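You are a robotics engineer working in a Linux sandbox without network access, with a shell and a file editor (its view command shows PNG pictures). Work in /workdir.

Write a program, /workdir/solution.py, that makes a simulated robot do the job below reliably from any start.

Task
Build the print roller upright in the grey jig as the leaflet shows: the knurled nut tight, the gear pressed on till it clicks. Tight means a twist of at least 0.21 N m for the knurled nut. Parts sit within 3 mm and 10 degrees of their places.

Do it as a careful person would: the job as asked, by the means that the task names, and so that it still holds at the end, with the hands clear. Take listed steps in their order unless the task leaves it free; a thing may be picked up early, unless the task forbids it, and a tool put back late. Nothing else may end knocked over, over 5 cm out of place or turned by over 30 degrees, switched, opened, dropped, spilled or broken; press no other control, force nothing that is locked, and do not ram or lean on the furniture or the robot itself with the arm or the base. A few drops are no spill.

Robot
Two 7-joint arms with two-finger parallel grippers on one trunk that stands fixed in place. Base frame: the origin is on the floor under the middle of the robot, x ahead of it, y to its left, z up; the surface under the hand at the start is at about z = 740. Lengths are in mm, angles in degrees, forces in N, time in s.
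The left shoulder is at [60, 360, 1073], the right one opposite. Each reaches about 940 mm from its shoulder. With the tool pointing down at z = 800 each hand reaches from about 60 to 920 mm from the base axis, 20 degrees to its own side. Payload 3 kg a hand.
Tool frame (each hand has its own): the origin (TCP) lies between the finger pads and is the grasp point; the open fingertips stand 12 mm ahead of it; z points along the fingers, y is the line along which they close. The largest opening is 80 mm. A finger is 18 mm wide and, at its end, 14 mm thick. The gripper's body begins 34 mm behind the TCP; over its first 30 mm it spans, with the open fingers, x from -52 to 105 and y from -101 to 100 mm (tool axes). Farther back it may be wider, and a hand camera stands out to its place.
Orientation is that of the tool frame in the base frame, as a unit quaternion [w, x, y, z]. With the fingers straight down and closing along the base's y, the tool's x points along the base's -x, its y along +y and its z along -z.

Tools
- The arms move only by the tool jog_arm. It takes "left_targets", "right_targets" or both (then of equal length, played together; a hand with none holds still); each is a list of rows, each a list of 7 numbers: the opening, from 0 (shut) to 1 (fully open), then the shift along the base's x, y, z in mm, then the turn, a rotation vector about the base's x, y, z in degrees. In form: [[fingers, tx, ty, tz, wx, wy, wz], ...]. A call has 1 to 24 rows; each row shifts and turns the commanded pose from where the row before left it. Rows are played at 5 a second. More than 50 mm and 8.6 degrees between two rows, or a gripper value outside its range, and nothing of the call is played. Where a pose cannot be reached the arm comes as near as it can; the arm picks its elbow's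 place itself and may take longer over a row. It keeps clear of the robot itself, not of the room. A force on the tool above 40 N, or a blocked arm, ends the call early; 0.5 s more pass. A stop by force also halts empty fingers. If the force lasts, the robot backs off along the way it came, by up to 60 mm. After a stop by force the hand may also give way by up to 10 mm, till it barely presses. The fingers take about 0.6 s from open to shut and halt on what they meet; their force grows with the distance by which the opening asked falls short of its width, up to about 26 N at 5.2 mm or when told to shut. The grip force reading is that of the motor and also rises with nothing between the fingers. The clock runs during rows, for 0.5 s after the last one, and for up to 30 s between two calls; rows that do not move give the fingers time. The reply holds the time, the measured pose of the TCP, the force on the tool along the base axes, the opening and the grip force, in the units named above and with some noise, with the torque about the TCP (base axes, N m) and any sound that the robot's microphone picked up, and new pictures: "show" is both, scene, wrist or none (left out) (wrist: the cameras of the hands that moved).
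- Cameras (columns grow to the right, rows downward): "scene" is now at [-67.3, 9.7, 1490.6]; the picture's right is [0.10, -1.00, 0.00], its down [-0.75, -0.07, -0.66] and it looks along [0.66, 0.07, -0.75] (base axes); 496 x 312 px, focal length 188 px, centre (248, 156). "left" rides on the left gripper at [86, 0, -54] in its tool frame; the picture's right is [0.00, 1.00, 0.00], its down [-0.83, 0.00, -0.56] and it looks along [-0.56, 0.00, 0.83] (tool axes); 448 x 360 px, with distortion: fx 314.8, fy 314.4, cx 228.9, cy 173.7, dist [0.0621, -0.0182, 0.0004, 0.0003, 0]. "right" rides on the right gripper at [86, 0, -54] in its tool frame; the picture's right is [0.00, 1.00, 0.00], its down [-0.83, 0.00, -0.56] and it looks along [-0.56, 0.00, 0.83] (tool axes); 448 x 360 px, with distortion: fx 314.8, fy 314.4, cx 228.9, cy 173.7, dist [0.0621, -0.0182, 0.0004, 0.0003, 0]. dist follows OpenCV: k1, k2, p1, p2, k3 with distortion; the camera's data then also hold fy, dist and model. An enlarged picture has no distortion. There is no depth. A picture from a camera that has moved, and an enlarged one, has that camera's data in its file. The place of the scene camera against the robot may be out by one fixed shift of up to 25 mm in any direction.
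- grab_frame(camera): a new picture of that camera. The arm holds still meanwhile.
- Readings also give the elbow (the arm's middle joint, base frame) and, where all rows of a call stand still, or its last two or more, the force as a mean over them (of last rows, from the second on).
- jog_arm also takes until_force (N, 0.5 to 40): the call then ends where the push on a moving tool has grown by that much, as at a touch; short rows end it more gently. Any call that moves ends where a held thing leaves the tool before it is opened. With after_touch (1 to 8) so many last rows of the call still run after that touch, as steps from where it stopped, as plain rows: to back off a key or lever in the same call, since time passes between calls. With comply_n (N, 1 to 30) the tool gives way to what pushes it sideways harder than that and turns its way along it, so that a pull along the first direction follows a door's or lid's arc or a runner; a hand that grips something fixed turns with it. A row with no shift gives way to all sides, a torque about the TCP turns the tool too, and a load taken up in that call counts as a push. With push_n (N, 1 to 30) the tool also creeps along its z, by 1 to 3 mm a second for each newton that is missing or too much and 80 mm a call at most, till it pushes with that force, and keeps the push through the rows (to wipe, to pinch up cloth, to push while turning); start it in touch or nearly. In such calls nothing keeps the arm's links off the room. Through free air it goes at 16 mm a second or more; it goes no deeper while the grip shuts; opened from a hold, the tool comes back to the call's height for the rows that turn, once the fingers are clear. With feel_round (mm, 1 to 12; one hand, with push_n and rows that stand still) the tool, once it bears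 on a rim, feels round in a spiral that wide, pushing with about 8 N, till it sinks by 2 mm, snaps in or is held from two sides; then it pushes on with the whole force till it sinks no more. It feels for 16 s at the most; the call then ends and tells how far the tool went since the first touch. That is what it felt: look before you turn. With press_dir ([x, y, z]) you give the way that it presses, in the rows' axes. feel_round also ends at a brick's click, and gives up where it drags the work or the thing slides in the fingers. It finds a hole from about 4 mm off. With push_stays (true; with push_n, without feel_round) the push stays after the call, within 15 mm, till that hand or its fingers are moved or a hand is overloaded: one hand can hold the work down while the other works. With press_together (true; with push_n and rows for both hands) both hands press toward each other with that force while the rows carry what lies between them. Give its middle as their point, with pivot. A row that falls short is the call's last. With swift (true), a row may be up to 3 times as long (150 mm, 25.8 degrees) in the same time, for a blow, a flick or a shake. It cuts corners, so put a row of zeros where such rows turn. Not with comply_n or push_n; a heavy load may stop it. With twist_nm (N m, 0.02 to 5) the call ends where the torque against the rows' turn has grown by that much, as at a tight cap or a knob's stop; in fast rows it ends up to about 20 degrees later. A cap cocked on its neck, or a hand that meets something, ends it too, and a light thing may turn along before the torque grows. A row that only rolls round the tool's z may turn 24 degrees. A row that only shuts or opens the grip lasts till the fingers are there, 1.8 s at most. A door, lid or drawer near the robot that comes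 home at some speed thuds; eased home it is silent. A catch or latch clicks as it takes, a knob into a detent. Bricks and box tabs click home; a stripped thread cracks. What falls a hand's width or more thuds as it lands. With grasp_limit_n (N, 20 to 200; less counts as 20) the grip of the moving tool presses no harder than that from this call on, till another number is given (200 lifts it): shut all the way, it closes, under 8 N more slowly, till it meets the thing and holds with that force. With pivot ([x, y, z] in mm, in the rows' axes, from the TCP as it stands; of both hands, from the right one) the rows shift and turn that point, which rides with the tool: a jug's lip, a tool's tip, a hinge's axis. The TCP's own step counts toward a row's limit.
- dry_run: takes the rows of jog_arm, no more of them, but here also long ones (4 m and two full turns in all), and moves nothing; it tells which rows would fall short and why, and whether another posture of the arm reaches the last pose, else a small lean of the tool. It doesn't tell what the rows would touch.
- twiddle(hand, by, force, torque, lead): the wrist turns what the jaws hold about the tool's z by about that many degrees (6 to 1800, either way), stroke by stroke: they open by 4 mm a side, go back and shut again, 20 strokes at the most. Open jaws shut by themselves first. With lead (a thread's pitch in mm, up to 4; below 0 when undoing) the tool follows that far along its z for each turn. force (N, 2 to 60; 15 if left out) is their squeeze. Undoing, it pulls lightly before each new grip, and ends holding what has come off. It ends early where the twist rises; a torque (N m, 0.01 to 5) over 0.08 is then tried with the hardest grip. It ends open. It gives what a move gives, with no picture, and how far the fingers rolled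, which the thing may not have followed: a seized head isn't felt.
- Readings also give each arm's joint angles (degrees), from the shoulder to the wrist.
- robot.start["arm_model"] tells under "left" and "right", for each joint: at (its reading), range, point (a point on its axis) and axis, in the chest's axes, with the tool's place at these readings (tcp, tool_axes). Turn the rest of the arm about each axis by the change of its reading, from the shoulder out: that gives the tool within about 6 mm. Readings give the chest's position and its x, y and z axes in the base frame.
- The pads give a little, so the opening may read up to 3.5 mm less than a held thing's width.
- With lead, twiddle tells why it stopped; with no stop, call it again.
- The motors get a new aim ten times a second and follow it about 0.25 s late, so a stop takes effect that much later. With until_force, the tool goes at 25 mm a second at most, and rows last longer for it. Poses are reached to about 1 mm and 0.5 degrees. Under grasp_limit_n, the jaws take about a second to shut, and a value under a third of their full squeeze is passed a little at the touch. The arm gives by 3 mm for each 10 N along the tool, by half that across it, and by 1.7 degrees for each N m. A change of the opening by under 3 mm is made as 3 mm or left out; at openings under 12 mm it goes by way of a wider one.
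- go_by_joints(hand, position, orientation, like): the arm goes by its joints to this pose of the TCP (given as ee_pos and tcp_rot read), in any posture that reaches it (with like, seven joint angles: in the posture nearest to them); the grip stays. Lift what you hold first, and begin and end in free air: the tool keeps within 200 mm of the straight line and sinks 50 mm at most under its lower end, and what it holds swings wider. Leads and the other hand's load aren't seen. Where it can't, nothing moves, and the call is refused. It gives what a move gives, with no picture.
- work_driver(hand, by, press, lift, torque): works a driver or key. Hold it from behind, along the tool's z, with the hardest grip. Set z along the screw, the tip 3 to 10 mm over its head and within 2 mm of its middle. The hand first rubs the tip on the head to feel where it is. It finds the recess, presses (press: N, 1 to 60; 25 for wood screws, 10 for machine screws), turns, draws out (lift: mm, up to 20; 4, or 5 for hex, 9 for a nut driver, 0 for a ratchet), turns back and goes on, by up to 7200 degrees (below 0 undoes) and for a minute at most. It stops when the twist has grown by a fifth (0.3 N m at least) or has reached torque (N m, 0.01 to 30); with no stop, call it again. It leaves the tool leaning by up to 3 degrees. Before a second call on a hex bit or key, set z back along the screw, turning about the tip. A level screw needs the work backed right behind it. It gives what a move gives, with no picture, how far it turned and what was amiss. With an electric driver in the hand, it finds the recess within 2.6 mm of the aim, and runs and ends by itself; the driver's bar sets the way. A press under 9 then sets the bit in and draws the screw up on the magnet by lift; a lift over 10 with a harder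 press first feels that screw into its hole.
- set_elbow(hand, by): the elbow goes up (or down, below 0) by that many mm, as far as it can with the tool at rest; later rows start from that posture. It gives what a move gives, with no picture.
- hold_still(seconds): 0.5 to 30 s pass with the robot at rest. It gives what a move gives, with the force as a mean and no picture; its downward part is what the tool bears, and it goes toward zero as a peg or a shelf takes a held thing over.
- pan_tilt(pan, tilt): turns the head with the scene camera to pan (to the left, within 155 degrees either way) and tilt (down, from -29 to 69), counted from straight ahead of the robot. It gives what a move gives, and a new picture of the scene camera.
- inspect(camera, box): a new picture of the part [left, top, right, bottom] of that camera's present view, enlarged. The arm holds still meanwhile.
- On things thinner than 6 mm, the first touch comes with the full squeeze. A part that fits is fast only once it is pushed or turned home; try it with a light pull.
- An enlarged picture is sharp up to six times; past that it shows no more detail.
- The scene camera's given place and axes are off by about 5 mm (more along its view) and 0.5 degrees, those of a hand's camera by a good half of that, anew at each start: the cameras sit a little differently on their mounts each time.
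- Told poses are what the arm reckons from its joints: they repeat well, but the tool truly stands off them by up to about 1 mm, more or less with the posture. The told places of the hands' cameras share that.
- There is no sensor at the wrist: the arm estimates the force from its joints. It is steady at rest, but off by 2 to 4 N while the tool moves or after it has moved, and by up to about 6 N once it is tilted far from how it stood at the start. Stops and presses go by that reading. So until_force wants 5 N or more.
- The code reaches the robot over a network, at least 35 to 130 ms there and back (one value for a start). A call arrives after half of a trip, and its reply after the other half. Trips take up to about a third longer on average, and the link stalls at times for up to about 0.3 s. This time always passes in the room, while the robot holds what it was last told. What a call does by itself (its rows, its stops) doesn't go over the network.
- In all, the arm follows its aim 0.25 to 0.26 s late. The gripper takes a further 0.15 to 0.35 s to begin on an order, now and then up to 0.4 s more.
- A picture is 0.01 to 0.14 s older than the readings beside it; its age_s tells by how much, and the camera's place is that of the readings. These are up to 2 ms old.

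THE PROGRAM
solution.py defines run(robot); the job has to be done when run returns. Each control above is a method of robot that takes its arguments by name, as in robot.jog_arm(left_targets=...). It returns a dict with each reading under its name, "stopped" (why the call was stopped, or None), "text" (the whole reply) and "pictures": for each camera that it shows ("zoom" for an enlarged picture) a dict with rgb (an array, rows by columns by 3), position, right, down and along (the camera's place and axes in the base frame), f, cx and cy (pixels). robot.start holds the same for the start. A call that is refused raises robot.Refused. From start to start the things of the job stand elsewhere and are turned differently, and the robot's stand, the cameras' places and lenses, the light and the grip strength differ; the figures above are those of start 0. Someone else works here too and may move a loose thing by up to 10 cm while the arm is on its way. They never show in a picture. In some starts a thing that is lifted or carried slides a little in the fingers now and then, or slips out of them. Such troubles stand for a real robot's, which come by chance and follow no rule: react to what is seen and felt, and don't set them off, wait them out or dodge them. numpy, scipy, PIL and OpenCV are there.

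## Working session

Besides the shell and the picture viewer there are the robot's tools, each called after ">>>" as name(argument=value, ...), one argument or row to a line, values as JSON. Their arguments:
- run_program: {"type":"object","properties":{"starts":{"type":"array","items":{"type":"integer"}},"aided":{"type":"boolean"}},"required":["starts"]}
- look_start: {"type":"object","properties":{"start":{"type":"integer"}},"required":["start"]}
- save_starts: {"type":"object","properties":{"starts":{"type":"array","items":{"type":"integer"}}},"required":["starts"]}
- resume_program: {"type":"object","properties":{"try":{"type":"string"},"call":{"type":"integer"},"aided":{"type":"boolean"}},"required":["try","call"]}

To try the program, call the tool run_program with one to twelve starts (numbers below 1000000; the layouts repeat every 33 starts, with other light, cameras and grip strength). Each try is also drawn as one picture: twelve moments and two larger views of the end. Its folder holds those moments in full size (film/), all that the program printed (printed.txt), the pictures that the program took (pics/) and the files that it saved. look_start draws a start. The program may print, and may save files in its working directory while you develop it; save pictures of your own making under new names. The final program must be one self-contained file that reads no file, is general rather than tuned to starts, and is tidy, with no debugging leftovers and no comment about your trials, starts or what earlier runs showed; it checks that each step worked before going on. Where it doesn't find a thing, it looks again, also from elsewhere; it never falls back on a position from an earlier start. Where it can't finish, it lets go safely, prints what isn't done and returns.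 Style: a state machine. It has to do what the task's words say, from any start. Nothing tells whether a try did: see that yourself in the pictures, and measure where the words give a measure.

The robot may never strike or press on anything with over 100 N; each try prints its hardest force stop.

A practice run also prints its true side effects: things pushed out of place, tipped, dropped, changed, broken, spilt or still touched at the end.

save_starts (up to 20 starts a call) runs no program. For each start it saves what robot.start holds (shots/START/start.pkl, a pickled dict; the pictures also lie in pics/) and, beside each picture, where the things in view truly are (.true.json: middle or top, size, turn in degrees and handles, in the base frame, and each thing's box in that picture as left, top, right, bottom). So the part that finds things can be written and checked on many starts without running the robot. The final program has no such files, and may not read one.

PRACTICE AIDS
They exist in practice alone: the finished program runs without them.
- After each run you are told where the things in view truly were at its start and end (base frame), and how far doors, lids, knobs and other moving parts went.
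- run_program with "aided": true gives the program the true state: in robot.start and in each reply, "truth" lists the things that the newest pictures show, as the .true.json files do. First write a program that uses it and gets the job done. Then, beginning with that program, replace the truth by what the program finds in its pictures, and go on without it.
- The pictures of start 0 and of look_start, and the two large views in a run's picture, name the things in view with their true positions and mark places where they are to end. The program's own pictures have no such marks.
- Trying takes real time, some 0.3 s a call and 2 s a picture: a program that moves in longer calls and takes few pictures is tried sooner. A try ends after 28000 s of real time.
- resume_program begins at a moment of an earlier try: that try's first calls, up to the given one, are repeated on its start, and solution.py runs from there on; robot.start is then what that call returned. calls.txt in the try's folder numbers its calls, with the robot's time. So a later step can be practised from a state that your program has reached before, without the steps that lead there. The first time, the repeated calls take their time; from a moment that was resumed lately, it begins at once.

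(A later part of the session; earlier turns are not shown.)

```bash
cd /workdir && cat src/a_base.py src/b_view.py src/c_find.py src/d_things.py
```

```text
"""Builds the print roller upright in its jig: spindle, discs, rings and spacers, knurled nut, drive gear."""
import itertools
from dataclasses import dataclass
from functools import cache

import cv2
import numpy as np
from numpy.linalg import inv, norm
from scipy.optimize import least_squares
from scipy.spatial.transform import Rotation

TABLE = 740.0
X, Y, Z = np.eye(3)


# ---------------------------------------------------------------- geometry (mm and degrees; frames are 4 x 4)

def turn(axis, degrees=1.0):
    """Rotation matrix for the rotation vector axis * degrees."""
    return Rotation.from_rotvec(np.multiply(axis, degrees), degrees=True).as_matrix()


def pose(place=(0, 0, 0), axes=np.eye(3)):
    frame = np.zeros(np.shape(place)[:-1] + (4, 4))
    frame[..., :3, :3], frame[..., :3, 3], frame[..., 3, 3] = axes, place, 1
    return frame


def shifted(frame, by):
    """The frame moved along the base's axes."""
    return pose(by) @ frame


def yawed(frame, degrees):
    """The frame turned about the vertical through its origin."""
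    return pose(frame[:3, 3], turn(Z, degrees) @ frame[:3, :3])


def nudged(frame, by):
    """The frame moved along (by[:3]) and turned about (by[3:]) its own axes."""
    by = np.asarray(by, float)
    return frame @ pose(by[..., :3], turn(by[..., 3:]))


def step_between(start, end):
    """The shift and the rotation vector, in the base's axes, that lead from one frame to another."""
    spin = Rotation.from_matrix(end[..., :3, :3] @ np.swapaxes(start[..., :3, :3], -1, -2))
    return np.concatenate([end[..., :3, 3] - start[..., :3, 3], spin.as_rotvec(degrees=True)], axis=-1)


def apply(frames, points):
    """Points given in a frame, or in each of several frames, in the base's axes."""
    moved = np.reshape(points, (-1, 3)) @ np.swapaxes(frames[..., :3, :3], -1, -2) + frames[..., None, :3, 3]
    return moved.reshape(frames.shape[:-2] + np.shape(points))


def unit(vectors):
    return vectors / np.maximum(norm(vectors, axis=-1, keepdims=True), 1e-9)


def wrap(degrees, period=360.0):
    return (degrees + period / 2) % period - period / 2


def heading(vector):
    return np.degrees(np.arctan2(vector[1], vector[0]))


def span(reach, step):
    return np.arange(-reach, reach + 1e-6, step)


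def grid(*axes):
    return np.stack(np.meshgrid(*axes, indexing="ij"), axis=-1).reshape(-1, len(axes))


# ---------------------------------------------------------------- outlines and their fit to pictures
# An outline is an array (n, 2, 3) of short edge pieces: a point, and a second one just along the edge.

def line(start, end, count=10):
    start, end = np.array(start, float), np.array(end, float)
    points = start + np.linspace(0.12, 0.88, count)[:, None] * (end - start)
    return np.stack([points, points + 0.1 * unit(end - start)], axis=1)


def polygon(corners, count=10):
    return np.concatenate([line(a, b, count) for a, b in zip(corners, np.roll(corners, -1, axis=0))])


def square(side, height=0.0, count=8):
    return polygon([(x * side / 2, y * side / 2, height) for x, y in ((1, -1), (1, 1), (-1, 1), (-1, -1))], count)


def circle(diameter, height=0.0, count=48):
    angles = np.linspace(0, 2 * np.pi, count, endpoint=False)[:, None] + [0, 0.002]
    return np.stack([diameter / 2 * np.cos(angles), diameter / 2 * np.sin(angles), 0 * angles + height], axis=-1)


class View:
    """A picture and the frame of its camera (x to the right, y down, z along the view)."""

    def __init__(self, picture, camera, fingers_hide=True):
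        self.fingers_hide = fingers_hide
        self.image = cv2.GaussianBlur(np.asarray(picture["rgb"], np.float32), (0, 0), 0.8)
        self.size = np.array(self.image.shape[1::-1])
        self.axes, self.place = camera[:3, :3].T, camera[:3, 3]
        self.focal = np.array([picture["f"], picture.get("fy") or picture["f"]])
        self.centre = np.array([picture["cx"], picture["cy"]]) - 0.5
        self.radial = np.zeros(2) if picture.get("dist") is None else picture["dist"][:2]

    def depth(self, points):
        return np.maximum((points - self.place) @ self.axes[2], 1.0)

    def project(self, points):
        flat = (points - self.place) @ self.axes[:2].T / self.depth(points)[..., None]
        spread = np.minimum((flat ** 2).sum(-1, keepdims=True), 1.5)
        return flat * (1 + self.radial[0] * spread + self.radial[1] * spread ** 2) * self.focal + self.centre

    def holds(self, pixels):
        """Whether pixels lie in the picture, and not in its lower corners, which the open fingers cover."""
        sight = (pixels - self.centre) / self.focal
        covered = (abs(sight[..., 0]) > 0.36) & (sight[..., 1] > 0.27) & self.fingers_hide
        return ((pixels > 2) & (pixels < self.size - 3)).all(-1) & ~covered

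    def shows(self, points):
        return self.holds(self.project(points))

    def sample(self, pixels):
        places = pixels.astype(np.float32).reshape(len(pixels), -1, 2)
        colours = cv2.remap(self.image, places, None, cv2.INTER_CUBIC, borderMode=cv2.BORDER_REPLICATE)
        return colours.reshape(*pixels.shape[:-1], 3).clip(0)

    def colour(self, points):
        return np.median(self.sample(self.project(points)), axis=0)

    def at_height(self, point, height):
        """Where the line of sight through a point has the given height."""
        return self.place + (point - self.place) * (height - self.place[2]) / (point[2] - self.place[2])

    def crossings(self, outline):
        """Pixels of an outline, the directions across it (to its right) and the pixels per mm there."""
        pixels = self.project(outline)
        along = unit(pixels[..., 1, :] - pixels[..., 0, :])
        return pixels[..., 0, :], along[..., ::-1] * [-1, 1], self.focal[0] / self.depth(outline[..., 0, :])

    def contrast(self, outline, gap, sign=0):
        """How clearly (up to 1) the colour changes over `gap` mm to each side of an outline's pieces."""
        pixels, across, scale = self.crossings(outline)
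        step = across * (gap * scale)[..., None]
        left, right = self.sample(pixels - step), self.sample(pixels + step)
        clarity = np.tanh(6 * colour_step(right - left, sign) / (40 + (left + right).mean(-1)))
        return clarity * self.holds(pixels)

    def nearest_edges(self, outline, reach, sign):
        """For each piece the best edge within `reach` mm: its pixel, its normal per mm, and a weight."""
        pixels, across, scale = self.crossings(outline)
        reach = max(reach * np.median(scale), 2.0)
        offsets = np.arange(-np.ceil(reach) - 1, np.ceil(reach) + 1.1, 0.5)
        rays = pixels[:, None] + across[:, None] * offsets[:, None]
        profile = sum(self.sample(rays + side * across[:, None, ::-1] * [1, -1]) for side in (-1.5, 0, 1.5)) / 3
        slope = colour_step(profile[:, 2:] - profile[:, :-2], sign).clip(0)
        before, here, after, offsets = slope[:, :-2], slope[:, 1:-1], slope[:, 2:], offsets[2:-2]
        merit = (here >= before) * (here >= after) * np.sqrt(here) * np.exp(-(offsets / reach) ** 2)
        best = np.arange(len(pixels)), merit.argmax(1)
        bend = (before - 2 * here + after)[best] - 1e-6
        offset = offsets[best[1]] + 0.25 * ((before - after)[best] / bend).clip(-1, 1)
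        weight = (here[best] / 5).clip(0, 1) * (merit[best] > 0) * self.holds(pixels)
        return pixels + across * offset[:, None], across / scale[:, None], weight


def colour_step(change, sign):
    """Size of a change in colour; with a sign, only the change in brightness in that sense."""
    return sign * change.mean(-1) if sign else np.sqrt((change ** 2).mean(-1))


def search(views, outline, frame, nudges, gap, sign=0):
    """Of the frame's nudged variants, the one that puts an outline on the clearest edges, and its score."""
    frames = nudged(frame, nudges)
    trials = apply(frames, outline)
    scores = sum(view.contrast(trials, gap, sign).mean(1) for view in views)
    return frames[scores.argmax()], scores.max()


def settle(views, outline, frame, spread, reaches=(2, 1.2, 0.7, 0.5), sign=0):
    """Nudges a frame, each way by about its `spread` at most, until an outline lies on edges in the views.

    Returns the frame and the share of the outline's visible pieces that lie on an edge."""
    nudge = np.zeros(6)
    for reach in reaches:
        placed = apply(nudged(frame, nudge * spread), outline)
        edges = [view.nearest_edges(placed, reach, sign) for view in views]
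        weights = np.concatenate([weight for _, _, weight in edges])

        def misses(trial):
            points = apply(nudged(frame, trial * spread), outline[:, 0])
            return np.concatenate([((view.project(points) - pixels) * normals).sum(1)
                                   for view, (pixels, normals, _) in zip(views, edges)])

        nudge = least_squares(lambda trial: np.r_[misses(trial) * weights * 5 / reach, trial],
                              nudge, loss="cauchy", max_nfev=12).x
    pixel = np.concatenate([view.depth(placed[:, 0]) / view.focal[0] for view in views])
    shown = sum(view.shows(placed[:, 0]).sum() for view in views)
    on_edge = (abs(misses(nudge)) < 0.25 + 0.5 * pixel) & (weights > 0.3)
    return nudged(frame, nudge * spread), on_edge.sum() / max(shown, len(outline) / 2)


class TopView:
    """The directions of the edges in a picture, laid out flat on the table at one cell per mm."""

    def __init__(self, view, reach=360):
        self.view = view
        self.corner = view.at_height(view.place + view.axes[2], TABLE) - [reach, reach, 0]
        cells = np.arange(2 * reach)
        points = (self.corner + grid(cells, cells, [0])).reshape(2 * reach, 2 * reach, 3)
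        shade = cv2.GaussianBlur(np.log(view.sample(view.project(points)) + 25), (0, 0), 1.5)
        slope = cv2.Sobel(shade, -1, 0, 1) + 1j * cv2.Sobel(shade, -1, 1, 0)
        strongest = cv2.dilate((abs(slope) ** 2).sum(-1), np.ones((5, 5)))
        edges = (slope ** 2).sum(-1) / (strongest + 0.04) * view.shows(points)
        self.edges = np.float32(edges.real), np.float32(edges.imag)

    def matches(self, outline, least):
        """Scores (up to 1) and shifts along the table with which a level outline lies on edges."""
        eye, height = self.view.place, outline[0, 0, 2]
        cells = np.rint(outline[:, 0, :2] * (eye[2] - TABLE) / (eye[2] - height)).astype(int)
        half = abs(cells).max()
        stencil = np.zeros((2 * half + 1,) * 2, np.complex64)
        np.add.at(stencil, tuple(cells.T + half), -(unit(outline[:, 1] - outline[:, 0]) @ [1, 1j, 0]) ** 2)
        score = sum(cv2.filter2D(edges, -1, part / len(cells), borderType=cv2.BORDER_CONSTANT)
                    for edges, part in zip(self.edges, (stencil.real, stencil.imag)))
        peaks = np.argwhere((score > least) & (score == cv2.dilate(score, np.ones((25, 25)))))
        return [(score[x, y], self.view.at_height(self.corner + [x, y, 0], height) * [1, 1, 0]) for x, y in peaks]


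CAMERA_MOUNT = pose((86, 0, -54), turn(Y, -34.2) @ turn(Z, 90))


def true_mount(picture):
    """Where a hand camera really sits on its tool, from the seams of the open fingers' pads in its picture."""
    view = View(picture, CAMERA_MOUNT, fingers_hide=False)
    seam = np.concatenate([line((8.8, 49.4, -5.6), (8.8, 49.4, 10)), line((-8.8, 48.1, -5.6), (8.8, 48.1, -5.6))])
    seams = np.concatenate([seam, seam[:, ::-1] * [1, -1, 1]])
    seams = apply(inv(CAMERA_MOUNT), seams)
    seen, _ = search([view], seams, CAMERA_MOUNT, grid(span(7, 1), span(7, 1), span(10, 2), 0, 0, 0), 1.0, sign=1)
    seen, share = settle([view], seams, seen, (5, 5, 5, 0, 0, 0), (1.5, 1, 0.5), sign=1)
    return CAMERA_MOUNT @ inv(seen) @ CAMERA_MOUNT if share > 0.6 else None


# ---------------------------------------------------------------- the things of the job
# A solid is (frame, half sizes, rounding): a box whose footprint is widened by `rounding` all round.

def box(low, high):
    return pose(np.add(low, high) / 2), np.subtract(high, low) / 2, 0.0


def drum(diameter, low, high):
    return pose((0, 0, (low + high) / 2)), np.array([0, 0, (high - low) / 2]), diameter / 2


def placed(frame, solids):
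    return [(frame @ own, half, rounding) for own, half, rounding in solids]


@dataclass(frozen=True, eq=False)
class Kind:
    name: str
    width: float            # between the fingers
    height: float           # of its frame over what it lies on
    period: float           # the turn after which it looks the same; 0 if it is round
    outline: np.ndarray     # its edges as seen from above, in its frame
    sketch: np.ndarray      # a rough, level outline to search for
    solids: list
    proof: float            # the share of its outline that has to be seen
    tint: tuple = ()        # bounds of its brightness, redness and blueness against the table
    rests: tuple = ((0, 0),)    # by how much it may lie raised and pitched


@dataclass(eq=False)
class Thing:
    kind: Kind
    frame: np.ndarray

    @property
    def place(self):
        return self.frame[:3, 3]

    @property
    def solids(self):
        return placed(self.frame, self.kind.solids)


def part(name, width, height, period, rim, hole, proof, tint):
    """A kind of flat part with a hole. Its frame lies in the middle of its top face."""
    sketch = np.concatenate([circle(width, count=64), circle(2 * norm(hole[:, 0], axis=1).mean(), count=32)])
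    return Kind(name, width, height, period, np.concatenate([rim, hole]), sketch, [drum(width + 1, -height, 0)],
                proof, tint)


def teeth(count, root, tip):
    corners = ((-0.34, root), (-0.16, tip), (0.16, tip), (0.34, root))
    return polygon([turn(Z, (tooth + share) * 360 / count) @ X * radius
                    for tooth in range(count) for share, radius in corners], 1)


def flanks(start, end, count):
    """A line and its mirror image across the x-z plane."""
    return np.concatenate([line(start, end, count) * [1, side, 1] for side in (1, -1)])


def rung(x, half_width, height, count=6):
    return line((x, -half_width, height), (x, half_width, height), count)


DISC = part("bearer disc", 52.8, 8, 90, circle(52.8), square(14.8), 0.72, ((-0.6, 1.5), (-0.2, 0.2), (-0.25, 0.25)))
RED = part("red ring", 51.5, 20, 90, circle(51.5), square(14.8), 0.65, ((-1.2, 0.6), (0.45, 1.5), (-0.4, 0.2)))
BLUE = part("blue ring", 51.5, 20, 90, circle(51.5), square(14.8), 0.65, ((-1.2, 0.6), (-0.9, -0.1), (0.25, 0.9)))
SPACER = part("white spacer", 36, 9, 0, circle(36), circle(20.8), 0.7, ((0.0, 1.5), (-0.2, 0.2), (-0.25, 0.25)))
NUT = part("knurled nut", 31.5, 12, 0, circle(31.5), circle(10.4), 0.55, ((-1.0, 0.8), (0.0, 0.45), (-1.6, -0.4)))
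GEAR = part("gear", 43.5, 11, 18, teeth(20, 18, 22), circle(7.7, count=24), 0.45,
            ((-2.0, -0.25), (-0.2, 0.2), (-0.2, 0.25)))
PARTS = [DISC, RED, BLUE, SPACER, NUT, GEAR]

# The spindle's frame lies in its middle, with x toward its tip. It rests in its cradle, or aslant on the table.
SPINDLE = Kind("spindle", 14, 29, 360,
               np.concatenate([flanks((-64, 7, 7), (60, 7, 7), 24), flanks((52, 7, 7), (58, 4.7, 4.7), 3),
                               flanks((-87, 6, 6), (-70, 6, 6), 5), flanks((74, 3.5, 0), (87, 3.5, 0), 5),
                               rung(52, 7, 7), rung(58, 4.7, 4.7), rung(-87, 6, 6), rung(-90, 4.5, 4.5),
                               *(circle(28, x, 24)[7:18] @ turn(Y, -90) for x in (-68, -64))]),
               np.concatenate([flanks((-70, 7, 3), (60, 7, 3), 24), flanks((-90, 6, 3), (-70, 6, 3), 8),
                               flanks((58, 4, 3), (90, 4, 3), 6), rung(-90, 6, 3, 8), rung(54, 7, 3),
                               rung(-69, 14, 3, 10), rung(-63, 14, 3, 10)]),
               [box((-90, -7, -7), (90, 7, 7)), box((-68, -14, -14), (-64, 14, 14))],
               0.68, rests=((0, 0), (-19, 3.4)))

# The jig's frame lies on top of its socket.
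JIG = Kind("jig", 40, 30, 90, np.concatenate([square(40, 0, 8), square(12.5, -1, 12)]),
           np.concatenate([square(40, 0, 12), square(13.5, 0, 6)]),
           [box((-45, -45, -30), (45, 45, -21)), box((-20, -20, -30), (20, 20, 0))], 0.65)
FOOT, COLLAR, TIP = -20, 6, 160     # heights on the standing spindle, over the jig's frame
LEAD = 1.5                          # of its thread
CRADLE = [box((-58, -19, -29), (50, 19, -23)),      # in the frame of the spindle that lies in it
          box((-56, -17, -29), (-44, 17, 3)), box((36, -17, -29), (48, 17, 3))]
OTHER_WORK = [box((170, -100, -30), (800, 62, 10)), box((295, -150, -30), (800, 150, 40))]      # behind the jig

# The leaflet's frame lies in the middle of its lower edge. It leans back, and the wall is right behind it.
SHEET = pose(axes=turn(X, 62))
LEAFLET_OUTLINE = apply(SHEET, np.concatenate([line((210, 0, 0), (-210, 0, 0), 20),
                                               line((-210, 0, 0), (-210, 200, 0)), line((210, 200, 0), (210, 0, 0))]))
LEAFLET = placed(SHEET, [box((-214, 0, -60), (214, 302, 3))]) + [box((-214, 50, 0), (214, 200, 90))]
WALL = [box((-2000, 205, -740), (2000, 400, 1500))]

BUILD = [SPINDLE, DISC, RED, SPACER, BLUE, SPACER, RED, SPACER, BLUE, DISC, NUT, GEAR]      # as the leaflet shows


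def has_colour(view, kind, frame):
    """Whether the face around a part's hole has the colour of its kind, and is lighter than the hole."""
    face, table, hole = (np.log(view.colour(apply(frame, circle(size)[:, 0])) + 5)
                         for size in (0.75 * kind.width, kind.width + 40, 3))
    red, green, blue = face - table
    tint = (red + green + blue) / 3, red - green, blue - green
    return all(low < value < high for value, (low, high) in zip(tint, kind.tint)) and face.mean() > hole.mean()


def measure(view, kind, frame):
    """The exact frame of a thing that shows within some mm of a frame, and the share of its outline seen there."""
    yaws = span(kind.period / 2, kind.period / 16) if kind in PARTS and kind.period else span(4, 1)
    nudges = grid(span(6, 1.2), span(6, 1.2), 0, 0, 0, yaws if kind.period else 0)
    fits = []
    for rise, pitch in kind.rests:
        height = TABLE + kind.height + rise
        fit = pose(view.at_height(frame[:3, 3], height), turn(Z, heading(frame[:, 0])) @ turn(Y, pitch))
        fit, _ = search([view], kind.outline, fit, nudges, 1.2)
        fit, share = settle([view], kind.outline, fit, (3, 3, 0.3, 0, 0, 5 * bool(kind.period)))
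        fits.append((pose(view.at_height(fit[:3, 3], height), fit[:3, :3]), share))
    return max(fits, key=lambda fit: fit[1])


def find(top_view, kind):
    """The frames of the things of a kind that a picture shows, the clearest first."""
    view = top_view.view
    yaws = [0] if kind in PARTS else np.arange(-kind.period / 2, kind.period / 2, 5)
    matches = [(score, shifted(frame, shift))
               for frame in (pose((0, 0, TABLE + kind.height), turn(Z, yaw)) for yaw in yaws)
               for score, shift in top_view.matches(apply(frame, kind.sketch), 0.35 if kind in PARTS else 0.48)]
    frames = [frame for _, frame in sorted(matches, key=lambda match: -match[0])]
    frames = [frame for frame in frames if has_colour(view, kind, frame)] if kind in PARTS else frames[:3]
    fits = sorted((measure(view, kind, frame) for frame in frames), key=lambda fit: -fit[1])
    return [frame for frame, share in fits
            if share > kind.proof and view.shows(apply(frame, kind.outline[:, 0])).mean() > 0.75]


def find_leaflet(views, jig):
    """The frame of the leaflet, which stands to the left of the jig."""
    fits = []
    for yaw in span(12, 3):
        frame = pose((jig[0, 3], jig[1, 3] + 220, TABLE), turn(Z, yaw))
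        frame, _ = search(views, LEAFLET_OUTLINE, frame, grid(span(240, 8), span(120, 8), 0, 0, 0, 0), 8, sign=1)
        nudges = grid(span(16, 2), span(16, 2), 0, 0, 0, span(3, 0.6))
        fits.append(search(views, LEAFLET_OUTLINE, frame, nudges, 2.5, sign=1))
    frame, score = max(fits, key=lambda fit: fit[1])
    return frame if score > 0.6 else None


class Bench:
    """What is known of the work place."""

    def __init__(self):
        self.things = []        # the loose ones
        self.jig = self.leaflet = self.cradle = None
        self.built = 0          # how many steps of BUILD are done
        self.toward = 90        # the way the fingers point at the roller, which has to be square to it

    def of_kind(self, kind):
        return [thing for thing in self.things if thing.kind is kind]

    def missing(self):
        needed = BUILD[self.built:]
        return [kind for kind in dict.fromkeys(needed) if len(self.of_kind(kind)) < needed.count(kind)]

    def notice(self, view):
        """Takes in what a picture shows, and returns the loose things in it."""
        top_view, seen = TopView(view), []
        for kind in PARTS + [SPINDLE] * (SPINDLE in self.missing()):
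            frames = [frame for frame in find(top_view, kind) if not self.hides(view, frame)]
            seen += [Thing(kind, frame) for frame in frames[:BUILD[self.built:].count(kind)]]
        self.things = seen + [thing for thing in self.things
                              if all(norm(thing.place - new.place) > 20 for new in seen if new.kind is thing.kind)]
        if self.cradle is None and self.of_kind(SPINDLE):
            self.cradle = self.of_kind(SPINDLE)[0].frame
        return seen

    def hides(self, view, frame):
        """Whether the line of sight to a frame ends on the leaflet, with its drawings of parts, or on the roller."""
        if self.leaflet is None:
            return False
        sight = np.insert(np.linspace(view.place, frame[:3, 3], 60), 3, 0, axis=1)
        return gaps(placed(self.leaflet, LEAFLET) + self.roller(self.built), sight).min() <= 0

    def seat(self, step):
        """The frame in which the thing of a step ends."""
        if step == 0:
            return nudged(self.jig, (0, 0, (FOOT + TIP) / 2, 0, -90, 0))
        top = TIP - 4 if BUILD[step] is GEAR else COLLAR + sum(kind.height for kind in BUILD[1:step + 1])
        return nudged(self.jig, (0, 0, top, 0, 0, 90 if BUILD[step] in (NUT, GEAR) else self.toward))

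    def roller(self, built):
        """The solids of the roller after so many steps."""
        return [solid for step in range(built) for solid in placed(self.seat(step), BUILD[step].solids)]

    def solids(self, without=(), built=None):
        """All that the arms keep clear of. Until the leaflet is found, that is all below its top."""
        trunk = [box((-200, -140, 0), (60, 140, 1600)), *(placed(pose((60, y, 0)), [drum(180, 0, 980)])[0] for y in (-360, 360))]
        if self.leaflet is None:
            return [*trunk, box((200, -2000, 0), (2000, 2000, 1015)), box((-2000, 520, 0), (2000, 900, 2000))]
        return ([*trunk, box((-2000, -2000, 0), (2000, 2000, TABLE - 12))] + self.roller(built or self.built)
                + placed(self.jig, JIG.solids + OTHER_WORK) + ([] if self.cradle is None else placed(self.cradle, CRADLE))
                + placed(self.leaflet, LEAFLET) + placed(pose(self.leaflet[:3, 3]), WALL)
                + [solid for thing in self.things if thing not in without for solid in thing.solids])
```

```bash
cd /workdir && cat dev/off.py dev/wrap.py; cat dev/o0.txt dev/o1.txt | cut -c1-400
```

```text
# offline planner check on all layouts with a fake robot
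from dv import *
NM={'bearer':DISC,'red print':RED,'blue print':BLUE,'white sp':SPACER,'knurled':NUT,'black dr':GEAR,'square sp':SPINDLE}
def layout(s):
    th={}
    for c in ['scene','left','right']:
        for t in json.load(open(f'/workdir/shots/{s}/pics/000_{c}.true.json'))['things']: th[(t['name'],tuple(t['centre']))]=t
    return list(th.values())
class R: 
    class Refused(Exception): pass
def setup(s):
    r=R(); r.start=pickle.load(open(f'/workdir/shots/{s}/start.pkl','rb')); j=Job(r); b=j.bench
    for t in layout(s):
        c=np.array(t['centre'])
        for n,k in NM.items():
            if t['name'].startswith(n): b.things.append(Thing(k,pose((*c[:2],TABLE+k.height),turn(Z,t['yaw']))))
        if t['name']=='leaflet': b.leaflet=nudged(pose(c,turn(Z,t['yaw'])),(0,-95,-133,0,0,0))
    b.cradle=b.of_kind(SPINDLE)[0].frame; b.jig=shifted(b.cradle,(2,-135,1))
    if b.leaflet is None: b.leaflet=shifted(b.cradle,(0,45,-29))
    for a in(j.left,j.right): a.tool=a.rest; a.posture=a.chain.postures(a.rest[None])[0]
    j.arm=j.left
    return j
def travel(self,goal,solids):
    t0=time.time(); r=self.route(goal,solids); self.posture=r[-1]; self.tool=goal; LOG.append((len(r),time.time()-t0))
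Arm.travel=travel; LOG=[]
if __name__=='__main__':
  for s in map(int,sys.argv[1:]) if sys.argv[1:] else range(33):
    j=setup(s); b=j.bench; out=[]; t0=time.time(); LOG.clear()
    try:
        for h in(110,30,110): j.go(j.left,j.over_jig(h))
        while b.built<12 and len(out)<30:
            p=next((p for p in j.plans() if p.mark>-np.inf),None)
            if p is None: raise Trouble(f'no plan {BUILD[b.built].name} {[t.place for t in b.of_kind(BUILD[b.built])]}')
            a=p.arm; k=p.thing.kind; j.go(a,shifted(p.tool,Z*HOVER)); q=a.chain.solve(p.tool[None],a.posture[None])[0]
            room=gaps(b.solids([p.thing]),padded(p.tool,hand_points(p.opening))).min()
            if p.purpose=='slide':
                th=p.thing; rim = np.insert(circle(k.width, -k.height)[:, 0], 3, 2, axis=1)
                points = np.concatenate([padded(p.tool, hand_points(p.opening)), padded(th.frame, rim)]); solids=b.solids([th])
                pulls = [pull for pull in grid(range(-100, 1, 20), range(-60, 1, 15), 0) if gaps(solids, padded(pose(np.linspace(pull / 8, pull, 8)), points)).min() > 0]
                pull = max(pulls, key=lambda pull: pull @ [-1, -0.7, 0], default=np.zeros(3)); out.append(f'{b.built}:SLIDE {k.name[:3]}{th.place[:2]} o{p.opening} az{heading(p.tool[:,0]):.0f} m{p.mark:.0f} j4={q[3]:.0f} {pull}'); th.frame=shifted(th.frame,pull); continue
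            b.things.remove(p.thing); f=inv(p.tool)@squared(p.thing,p.tool).frame; a.load=Thing(k,nudged(f,(0,0,0,-np.degrees(np.arcsin(f[1,2])),0,0))); assert abs(a.load.frame[1,2])<0.1,a.load.frame
            d=f"[az{heading(p.tool[:,0]):.0f} l{np.degrees(np.arcsin(p.tool[2,0])):.0f} r{np.degrees(np.arcsin(-p.tool[2,1])):.0f} gap{room:.0f} j4={q[3]:.0f} m{p.mark:.0f}]"
            if p.purpose=='mount':
                seat=b.seat(b.built); free=20 if k is SPINDLE else 930+k.height-seat[2,3]
                j.go(a,shifted(seat,Z*(free+25))@inv(a.load.frame)); a.load=None; b.built+=1
                if k is SPINDLE:
                    out.append('spindle'+d+str(a.posture.astype(int))); a.tool=a.tool@pose((20,0,-50)); a.posture=a.chain.solve(a.tool[None],a.posture[None])[0]
                elif room<3 or q[3]<45: out.append('!'+k.name[:3]+d)
                j.go(a,j.over_jig(TIP+35,20))
            else:
                t=j.free_place(); j.go(a,shifted(t,Z*HOVER)); b.things.append(Thing(k,t@a.load.frame)); a.load=None
                out.append(f"{b.built}:{a.side[0]}-{k.name[:3]}{p.thing.place[:2].astype(int)}"+d)
        j.withdraw()
    except Trouble as e: out.append(f'FAIL@{b.built} {e}')
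    print(s,f'{time.time()-t0:.0f}s',f'{max([0]+[l[1] for l in LOG]):.1f}',' '.join(out),flush=True)


# ======== development logging
import time as _t
np.set_printoptions(precision=1, suppress=True, linewidth=200)
_NM={'bearer':DISC,'red print':RED,'blue print':BLUE,'white sp':SPACER,'knurled':NUT,'black dr':GEAR,'square sp':SPINDLE}
class _Rob:
    def __init__(s,r): s.r=r; s.start=r.start; s.Refused=r.Refused; s.n=0; s.t=0; s.truth=[]; s.log=open('log.txt','w'); s.pics={}
    def __getattr__(s,name):
        f=getattr(s.r,name)
        def g(**k):
            try: r=f(**k)
            except s.Refused as e: s.say('!! refused',name,e,{a:np.round(b,2) for a,b in k.items() if a in('position','like')}); raise
            s.n+=1; s.t=r.get('time_s',s.t)
            if r.get('truth') and r.get('pictures'): s.truth=r['truth']
            ex={a:b for a,b in r.items() if b and (a in('stopped','heard','fingers rolled','strokes') or 'reach' in a or 'short' in a)}
            if ex: ex={a:str(b).replace('the force on the tool changed by as much as was asked','touch').split('; the commanded')[0] for a,b in ex.items()}
            if ex: s.say('   ',name,{a:b for a,b in k.items() if 'targets' not in a},ex,r.get('left_ee_pos'),r.get('left_contact_force'),r.get('left_wrist_torque'))
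            return r
        return g
    def say(s,*a): print(f'{s.n} {s.t:.0f}s',*a,file=s.log,flush=True)
def _true(rob,kind,place):
    ts=[t for t in rob.truth if any(t['name'].startswith(n) and k is kind for n,k in _NM.items())]
    if ts:
        t=min(ts,key=lambda t:norm(t['centre']-place)); return f"true {t['centre']} yaw {wrap(t['yaw'],90)} tilt {t['tilt']}"
    return ''
def _fr(f): return f"{f[:3,3]} az{heading(f[:,0]):.1f} up{f[:3,2]*57.3}"
def _patch(cls,name,after):
    f=getattr(cls,name)
    def g(self,*a,**k):
        t0=_t.process_time()
        try: r=f(self,*a,**k)
        except Trouble as e: self.robot.say('!!',name,e); raise
        after(self,r,a,_t.process_time()-t0); return r
    g.__name__=name; setattr(cls,name,g)
_patch(Arm,'route',lambda s,r,a,t: setattr(s,'_r',r))
_patch(Arm,'travel',lambda s,r,a,t: s.robot.say('    travel',s.side,len(s._r),s.tool[:3,3],s.posture.astype(int),(s.posture-s._r[-1]).astype(int),f'{t:.1f}'))
_patch(Arm,'feel',lambda s,r,a,t: s.robot.say('    feel',f'{r:.1f}',s.tool[:3,3]))
_patch(Arm,'grip',lambda s,r,a,t: s.robot.say('    grip',s.width,s.load.frame[:3,3]))
_patch(Job,'measure_load',lambda s,r,a,t: s.robot.say('  load',r,_last[-1][1],s.arm.load.frame[:3,3],_fr(s.arm.tool@s.arm.load.frame),_true(s.robot,s.arm.load.kind,s.arm.tool[:3,3])))
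_patch(Job,'measure_spindle',lambda s,r,a,t: s.robot.say('  spindle',r,[l[1] for l in _last[-2:]],(_last[-2][0]-s.bench.jig)[:3,3],s.arm.load.frame[:3,3],_fr(s.arm.tool@s.arm.load.frame),_true(s.robot,s.arm.load.kind,s.arm.tool[:3,3])))
_patch(Job,'choose',lambda s,r,a,t: s.robot.say('choose',s.bench.built,r.__name__,s.plan and (s.plan.thing.kind.name,s.plan.arm.side,s.plan.purpose,round(float(s.plan.mark),1),_fr(s.plan.tool)),len(s.bench.things),f'{t:.1f}'))
_patch(Job,'approach',lambda s,r,a,t: s.robot.say('  approach',r.__name__,_shares[-1],_fr(s.plan.thing.frame),_true(s.robot,s.plan.thing.kind,s.plan.thing.place)))
_patch(Job,'survey',lambda s,r,a,t: s.robot.say('survey',_fr(s.bench.jig),_fr(s.bench.leaflet),[(t.kind.name[:3],t.place[:2].astype(int).tolist()) for t in s.bench.things],f'{t:.1f}'))
_patch(Job,'locate_socket',lambda s,r,a,t: s.robot.say('socket',_fr(s.bench.jig),_last[-1][1],s.left.mount[:3,3]))
_patch(Job,'inspect',lambda s,r,a,t: s.robot.say('  inspect',s.bench.built,_fr(_last[-1][0]),_last[-1][1]))
_shares=[0]; _measure=measure
def measure(v,k,f):
    import sys
    r=_measure(v,k,f)
    if sys._getframe(1).f_code.co_name=='approach': _shares[:]=[round(float(r[1]),2)]
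    return r
_last=[]; _settle=settle
def settle(*a,**k):
    f,s=_settle(*a,**k); _last[:]=_last[-3:]+[(f,round(float(s),2))]; return f,s
_V=View.__init__; _views=[]
def _vi(self,picture,camera,**k):
    _V(self,picture,camera,**k)
    if not k: _views.append((_R[0].n,{a:b for a,b in picture.items() if a!='rgb'},camera,_R[0].truth))
View.__init__=_vi; _R=[]
def run(robot):
    import pickle
    r=_Rob(robot); _R[:]=[r]
    try: Job(r).run()
    finally: pickle.dump(_views,open('views.pkl','wb'))
0 56s 13.6 0:l-blu[878 150][az10 l28 r-0 gap12 j4=54 m-7] spindle[az0 l0 r17 gap3 j4=81 m-16][  38   42  -17  107 -149   57   -4] 6:l-red[658 202][az0 l0 r-0 gap12 j4=109 m-6] 7:l-whi[871 250][az-60 l15 r-0 gap9 j4=41 m-12]
2 49s 0.7 0:l-blu[805  66][az0 l15 r-0 gap12 j4=65 m-6] spindle[az0 l0 r15 gap4 j4=97 m-14][  39   36  -14  117 -148   63   -5] 6:r-red[ 822 -105][az0 l15 r-0 gap12 j4=64 m-10] 7:l-whi[884 281][az10 l15 r-0 gap2 j4=50 m-14] 10:l-knu[290 156][az110 l28 r-0 gap12 j4=152 m-7] 11:l-gea[363 232][az110 l28 r-0 gap12 j4=150 m-7]
4 31s 1.2 0:l-whi[833 230][az0 l0 r-0 gap12 j4=50 m-6] spindle[az0 l0 r20 gap2 j4=98 m-20][  40   35  -19  121 -153   63    0]
6 40s 1.5 0:l-blu[825 109][az0 l15 r-0 gap11 j4=63 m-6] 0:l-whi[834 188][az0 l15 r-0 gap12 j4=70 m-6] spindle[az0 l0 r13 gap6 j4=99 m-9][  40   35  -19  121 -153   63    0] 6:SLIDE red[943. 306.] o55 az40 m-28 j4=46 [-20 -15   0] 6:SLIDE red[923. 291.] o75 az-40 m-21 j4=61 [-40 -15   0] 6:l-red[883 276][az-60 l28 r-0 gap12 j4=47 m-7]
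8 5s 0.2 0:l-whi[885  71][az10 l45 r-0 gap9 j4=44 m-9] spindle[az0 l0 r15 gap5 j4=82 m-11][  38   42  -17  107 -149   57   -4] FAIL@1 the left hand can't reach its goal
10 40s 0.6 0:l-whi[799 119][az0 l0 r-0 gap12 j4=55 m-6] spindle[az0 l0 r15 gap5 j4=99 m-11][  40   35  -19  121 -153   63    0]
12 11s 0.2 0:l-blu[822  28][az-20 l15 r-0 gap12 j4=48 m-6] 0:l-red[861 194][az-30 l15 r-0 gap9 j4=55 m-6] spindle[az0 l0 r20 gap3 j4=80 m-19][  38   42  -17  107 -149   57   -4] FAIL@1 the left hand can't reach its goal
14 42s 0.5 0:l-knu[845 276][az90 l0 r-0 gap8 j4=45 m-6] 0:l-whi[858 124][az-20 l15 r-0 gap12 j4=47 m-6] spindle[az0 l0 r13 gap7 j4=85 m-9][  39   41  -22  110 -153   57    1] !red[az40 l40 r-0 gap12 j4=39 m-3]
16 38s 0.4 0:l-red[816 219][az30 l15 r-0 gap9 j4=75 m-6] 0:l-knu[818 289][az130 l0 r-0 gap12 j4=64 m-6] spindle[az0 l0 r15 gap5 j4=100 m-12][  45   37  -30  124 -157   62    8]
18 39s 0.6 0:l-whi[814 182][az0 l0 r-0 gap12 j4=56 m-6] 0:l-blu[845  49][az0 l28 r-0 gap12 j4=55 m-7] spindle[az0 l0 r15 gap5 j4=99 m-11][  40   36  -19  121 -153   63    0]
20 29s 0.4 spindle[az0 l0 r13 gap7 j4=101 m-9][  45   37  -30  124 -157   62    8]
22 37s 0.3 0:l-whi[801  51][az0 l15 r-0 gap12 j4=64 m-6] 0:l-red[835 134][az0 l15 r-0 gap12 j4=62 m-6] spindle[az0 l0 r20 gap2 j4=95 m-21][  39   36  -14  117 -148   63   -5] 11:l-gea[375 338][az140 l28 r-0 gap12 j4=152 m-7]
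24 38s 0.7 spindle[az0 l0 r20 gap2 j4=86 m-20][  51   49  -43  115 -159   56   21] 7:l-whi[843 195][az60 l28 r-0 gap7 j4=51 m-7] 11:l-gea[386 322][az120 l28 r-0 gap12 j4=151 m-7]
26 6s 0.2 0:l-red[816  29][az-40 l15 r-0 gap12 j4=51 m-6] spindle[az0 l0 r13 gap7 j4=83 m-9][  38   42  -17  107 -149   57   -4] FAIL@1 the left hand can't reach its goal
28 49s 0.7 0:l-red[823 176][az-170 l0 r-0 gap8 j4=49 m-6] 0:l-whi[831 100][az0 l15 r-0 gap12 j4=59 m-6] spindle[az0 l0 r22 gap1 j4=97 m-25][  40   35  -19  121 -153   63    0] 10:l-knu[796 -13][az-20 l15 r-0 gap12 j4=53 m-6]
30 39s 0.2 0:l-whi[871 121][az0 l28 r-0 gap11 j4=56 m-7] 0:l-knu[880 238][az-10 l15 r-0 gap11 j4=50 m-6] spindle[az0 l0 r20 gap3 j4=83 m-19][  39   41  -22  110 -153   57    1]
32 44s 0.4 0:l-red[825 180][az-10 l0 r-0 gap12 j4=48 m-6] 0:l-knu[828 314][az130 l0 r-0 gap4 j4=59 m-10] spindle[az0 l0 r10 gap6 j4=100 m-7][  40   35  -19  121 -153   63    0] 8:l-blu[818  10][az10 l28 r-0 gap12 j4=56 m-7]
1 50s 0.4 0:l-whi[802 140][az0 l0 r-0 gap12 j4=57 m-6] 0:l-red[875  23][az0 l45 r-0 gap12 j4=45 m-11] spindle[az0 l0 r17 gap3 j4=98 m-16][  40   35  -20  121 -153   63    0] 11:l-gea[286 221][az120 l40 r-0 gap12 j4=151 m-7]
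3 39s 0.6 0:l-bea[635 121][az0 l0 r-0 gap12 j4=108 m-6] 0:l-red[797  62][az0 l15 r-0 gap12 j4=67 m-6] 0:l-blu[812 204][az110 l0 r-0 gap8 j4=60 m-6] spindle[az0 l0 r15 gap5 j4=97 m-11][  39   36  -14  117 -148   63   -5]
5 24s 0.2 0:l-whi[811  36][az0 l15 r-0 gap9 j4=55 m-6] 0:l-blu[882  50][az0 l40 r-0 gap12 j4=41 m-10] 0:l-red[885 171][az-20 l28 r-0 gap12 j4=57 m-7] spindle[az0 l0 r20 gap3 j4=80 m-19][  38   42  -17  107 -149   57   -4] FAIL@1 the left hand can't reach its goal
7 43s 0.7 0:l-bea[745 207][az80 l0 r-0 gap9 j4=87 m-6] 0:l-red[831 197][az-10 l0 r-0 gap12 j4=46 m-6] spindle[az0 l0 r15 gap3 j4=97 m-15][  39   36  -14  117 -148   63   -5] 11:l-gea[389 319][az-170 l28 r-0 gap11 j4=147 m-7]
9 40s 0.7 0:l-whi[817 290][az130 l0 r-0 gap9 j4=64 m-6] 0:l-whi[818 153][az-10 l0 r-0 gap12 j4=49 m-6] spindle[az0 l0 r20 gap3 j4=98 m-19][  40   35  -19  121 -153   63    0] !blu[az91 l40 r-0 gap12 j4=35 m-5]
11 46s 0.6 0:l-whi[886 272][az-10 l15 r-0 gap12 j4=49 m-6] spindle[az0 l0 r13 gap6 j4=86 m-9][  43   43  -30  113 -157   57    9] 8:l-blu[651 219][az40 l0 r-0 gap12 j4=112 m-6] 11:l-gea[342 394][az-170 l28 r-0 gap12 j4=155 m-7]
13 10s 0.2 0:l-red[843  59][az0 l28 r-0 gap12 j4=59 m-7] 0:l-whi[907 155][az10 l40 r-0 gap7 j4=46 m-8] spindle[az0 l0 r10 gap7 j4=83 m-7][  38   42  -17  107 -149   57   -4] FAIL@1 the left hand can't reach its goal
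15 7s 0.2 0:l-red[855  72][az0 l28 r-0 gap11 j4=55 m-7] spindle[az0 l0 r20 gap3 j4=80 m-19][  38   42  -17  107 -149   57   -4] FAIL@1 the left hand can't reach its goal
17 33s 0.3 0:l-blu[812  49][az0 l15 r-0 gap12 j4=58 m-6] spindle[az0 l0 r13 gap6 j4=97 m-9][  39   36  -14  117 -148   63   -5]
19 29s 0.2 0:l-blu[923 196][az0 l40 r-0 gap12 j4=45 m-9] spindle[az0 l0 r20 gap3 j4=67 m-19][  46   54  -42  103 -159   50   22] 6:l-red[761 356][az90 l0 r-0 gap9 j4=87 m-6] FAIL@7 no plan white spacer [array([940., 371., 749.])]
21 48s 0.4 spindle[az0 l0 r13 gap7 j4=101 m-9][  45   37  -30  124 -157   62    8] 6:l-red[811 106][az40 l15 r-0 gap12 j4=59 m-6] 7:l-whi[873 348][az-60 l28 r-0 gap12 j4=53 m-7] !blu[az68 l40 r-0 gap12 j4=45 m-1] 11:l-gea[325 180][az100 l28 r-0 gap12 j4=151 m-7]
23 14s 0.6 0:l-whi[827 262][az110 l0 r-0 gap12 j4=57 m-6] spindle[az0 l0 r22 gap1 j4=97 m-25][  40   35  -19  121 -153   63    0] 1:l-bea[639 239][az10 l0 r-0 gap12 j4=116 m-6] FAIL@1 the left hand finds no clear way
25 45s 0.3 0:l-whi[692 211][az80 l0 r-0 gap12 j4=102 m-6] 0:l-blu[808  64][az0 l15 r-0 gap12 j4=63 m-6] 0:l-blu[819 168][az140 l0 r-0 gap11 j4=51 m-6] spindle[az0 l0 r22 gap1 j4=94 m-25][  39   36  -14  117 -148   63   -5] 6:l-red[774 -27][az10 l15 r-0 gap12 j4=55 m-6]
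27 42s 3.6 0:l-red[838  92][az0 l15 r-0 gap12 j4=53 m-6] 0:l-whi[855   8][az0 l40 r-0 gap12 j4=48 m-8] spindle[az0 l0 r13 gap7 j4=99 m-9][  40   36  -19  121 -153   63    0] 7:l-whi[660 260][az80 l0 r-0 gap12 j4=112 m-6]
29 39s 0.6 0:l-blu[738 311][az80 l0 r-0 gap12 j4=93 m-6] 0:l-whi[857 365][az-60 l0 r-0 gap1 j4=32 m-30] 0:l-red[877 139][az0 l28 r-0 gap12 j4=56 m-7] spindle[az0 l0 r15 gap5 j4=86 m-11][  43   43  -30  113 -157   57    9]
31 44s 0.4 0:l-knu[725  68][az60 l0 r-0 gap9 j4=79 m-6] 0:l-whi[844 195][az50 l15 r-0 gap7 j4=53 m-6] spindle[az0 l0 r22 gap1 j4=79 m-25][  38   42  -17  107 -149   57   -4] 6:r-red[859 -64][az0 l28 r-0 gap12 j4=51 m-11] 8:l-blu[628 154][az30 l0 r-0 gap10 j4=113 m-6]
```

```bash
cd /workdir && cat dev/dv.py dev/sub.py dev/tab.py; ls dev runs
```

```text
import glob,pickle,json,sys,os,time
for f in sorted(glob.glob('/workdir/src/*.py')): exec(compile(open(f).read(),f,'exec'),globals())
np.set_printoptions(precision=2,suppress=True,linewidth=200)
def load(run):
    idx,T=pickle.load(open(f'/workdir/runs/{run}/idx.pkl','rb'))
    for k,d in idx.items():
        d['rgb']=cv2.imread(f'/workdir/runs/{run}/{k}.png')[:,:,::-1].copy(); d['tool']=pose(*d['tcp'])
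    return idx,T
def draw(v,M,k=1,col=(0,255,0),im=None):
    if im is None: im=cv2.resize(v.image[:,:,::-1].astype(np.uint8),None,fx=k,fy=k,interpolation=cv2.INTER_CUBIC)
    for u in v.project(M[:,0]):
        if np.abs(u).max()<5000: cv2.circle(im,tuple(int(round(((a+.5)*k-.5)*16)) for a in u),16,col,-1,cv2.LINE_AA,4)
    return im
def tile(ims,c,out='/workdir/dev/a.png'):
    H=max(i.shape[0] for i in ims);W=max(i.shape[1] for i in ims)
    ims=[np.pad(i,((0,H-i.shape[0]),(0,W-i.shape[1]),(0,0))) for i in ims]
    while len(ims)%c: ims.append(ims[0]*0)
    cv2.imwrite(out,np.vstack([np.hstack(ims[i:i+c]) for i in range(0,len(ims),c)]))
def q2m(q): return Rotation.from_quat([q[1],q[2],q[3],q[0]]).as_matrix()
R15=['014_start0','014_start19']+[f'015_start{s}' for s in (1,2,4,5,6,8,11,13,16,25,27,31)]
R25=[f'025_start{s}' for s in (33,36,40,42,43,45)]
def views(run):
    V=pickle.load(open(f'/workdir/runs/{run}/views.pkl','rb')); out=[]
    fs=[f for f in sorted(glob.glob(f'/workdir/runs/{run}/pics/*.png')) if not os.path.basename(f).startswith('000')]
    assert len(fs)==len(V),(len(fs),len(V))
    for f,(n,p,cam,truth) in zip(fs,V):
        p=dict(p,rgb=cv2.imread(f)[:,:,::-1].copy()); v=View(p,cam); v.n=n; v.truth=truth; v.pic=p; v.file=f; out.append(v)
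    return out
def sub(f,a,b):
    s=open(f).read(); assert s.count(a)==1,(f,a,s.count(a)); open(f,'w').write(s.replace(a,b))
import json,pickle,numpy as np,cv2
ims=[]
for s in range(33):
    d=pickle.load(open(f'shots/{s}/start.pkl','rb'))
    th={}
    for c in ['scene','left','right']:
        for t in json.load(open(f'shots/{s}/pics/000_{c}.true.json'))['things']:
            th[(t['name'],tuple(t['centre']))]=t
    print(s,'L',d['left_ee_pos'],'R',d['right_ee_pos'],d['head pan, tilt'],d['chest position'], 'f',d['pictures']['scene']['f'],d['pictures']['left']['f'],d['pictures']['right']['f'])
    print('   ',' '.join(f"{t['name'].split()[0][:4]}{int(t['centre'][0])},{int(t['centre'][1])}" + (f"(y{t['yaw']:.0f},t{t['tilt']},{t['size']},{t['foot_top_z']})" if t['name'] in('leaflet','square spindle') else '') for k,t in sorted(th.items())))
    ims.append(d['pictures']['scene']['rgb'])
for k in range(3):
    x=ims[k*12:k*12+12]
    while len(x)<12:x.append(np.zeros_like(x[0]))
    cv2.imwrite(f'dev/m{k}.png',np.vstack([np.hstack(x[i*3:i*3+3]) for i in range(4)])[:,:,::-1])
dev:
a.png
b.png
cal1.py
cal2.py
cal3.py
cal4.py
cal5.py
cal6.py
cal7.py
d1.py
d2.py
d3.py
d4.py
d5.py
d6.py
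d7.py
d8.py
d9.py
dv.py
fit0.py
g_job_v1.py
kin.py
leaf0.png
lib0.py
lib1.py
m0.npy
m0.png
m1.png
m2.png
mont.py
mounts.pkl
o0.txt
o1.txt
off.py
reach.py
shifts.pkl
src_old
stitch.py
sub.py
t1.py
t2.py
t3.py
tab.py
wrap.py
x1.py
x2.py

runs:
002_start1
004_start0
005_start0
006_start0
007_start0
008_start0
009_start0
010_start0
011_start0
012_start0
013_start20
014_start0
014_start19
015_start1
015_start11
015_start13
015_start16
015_start2
015_start25
015_start27
015_start31
015_start4
015_start5
015_start6
015_start8
016_start0
017_start0
018_start0
019_start0
020_start0
021_start0
022_start0
023_start0
024_start0
025_start33
025_start36
025_start40
025_start42
025_start43
025_start45
026_start0
027_start4
028_start4
029_start24
029_start4
030_start24
030_start4
031_start4
032_start4
033_start4
034_start4
```

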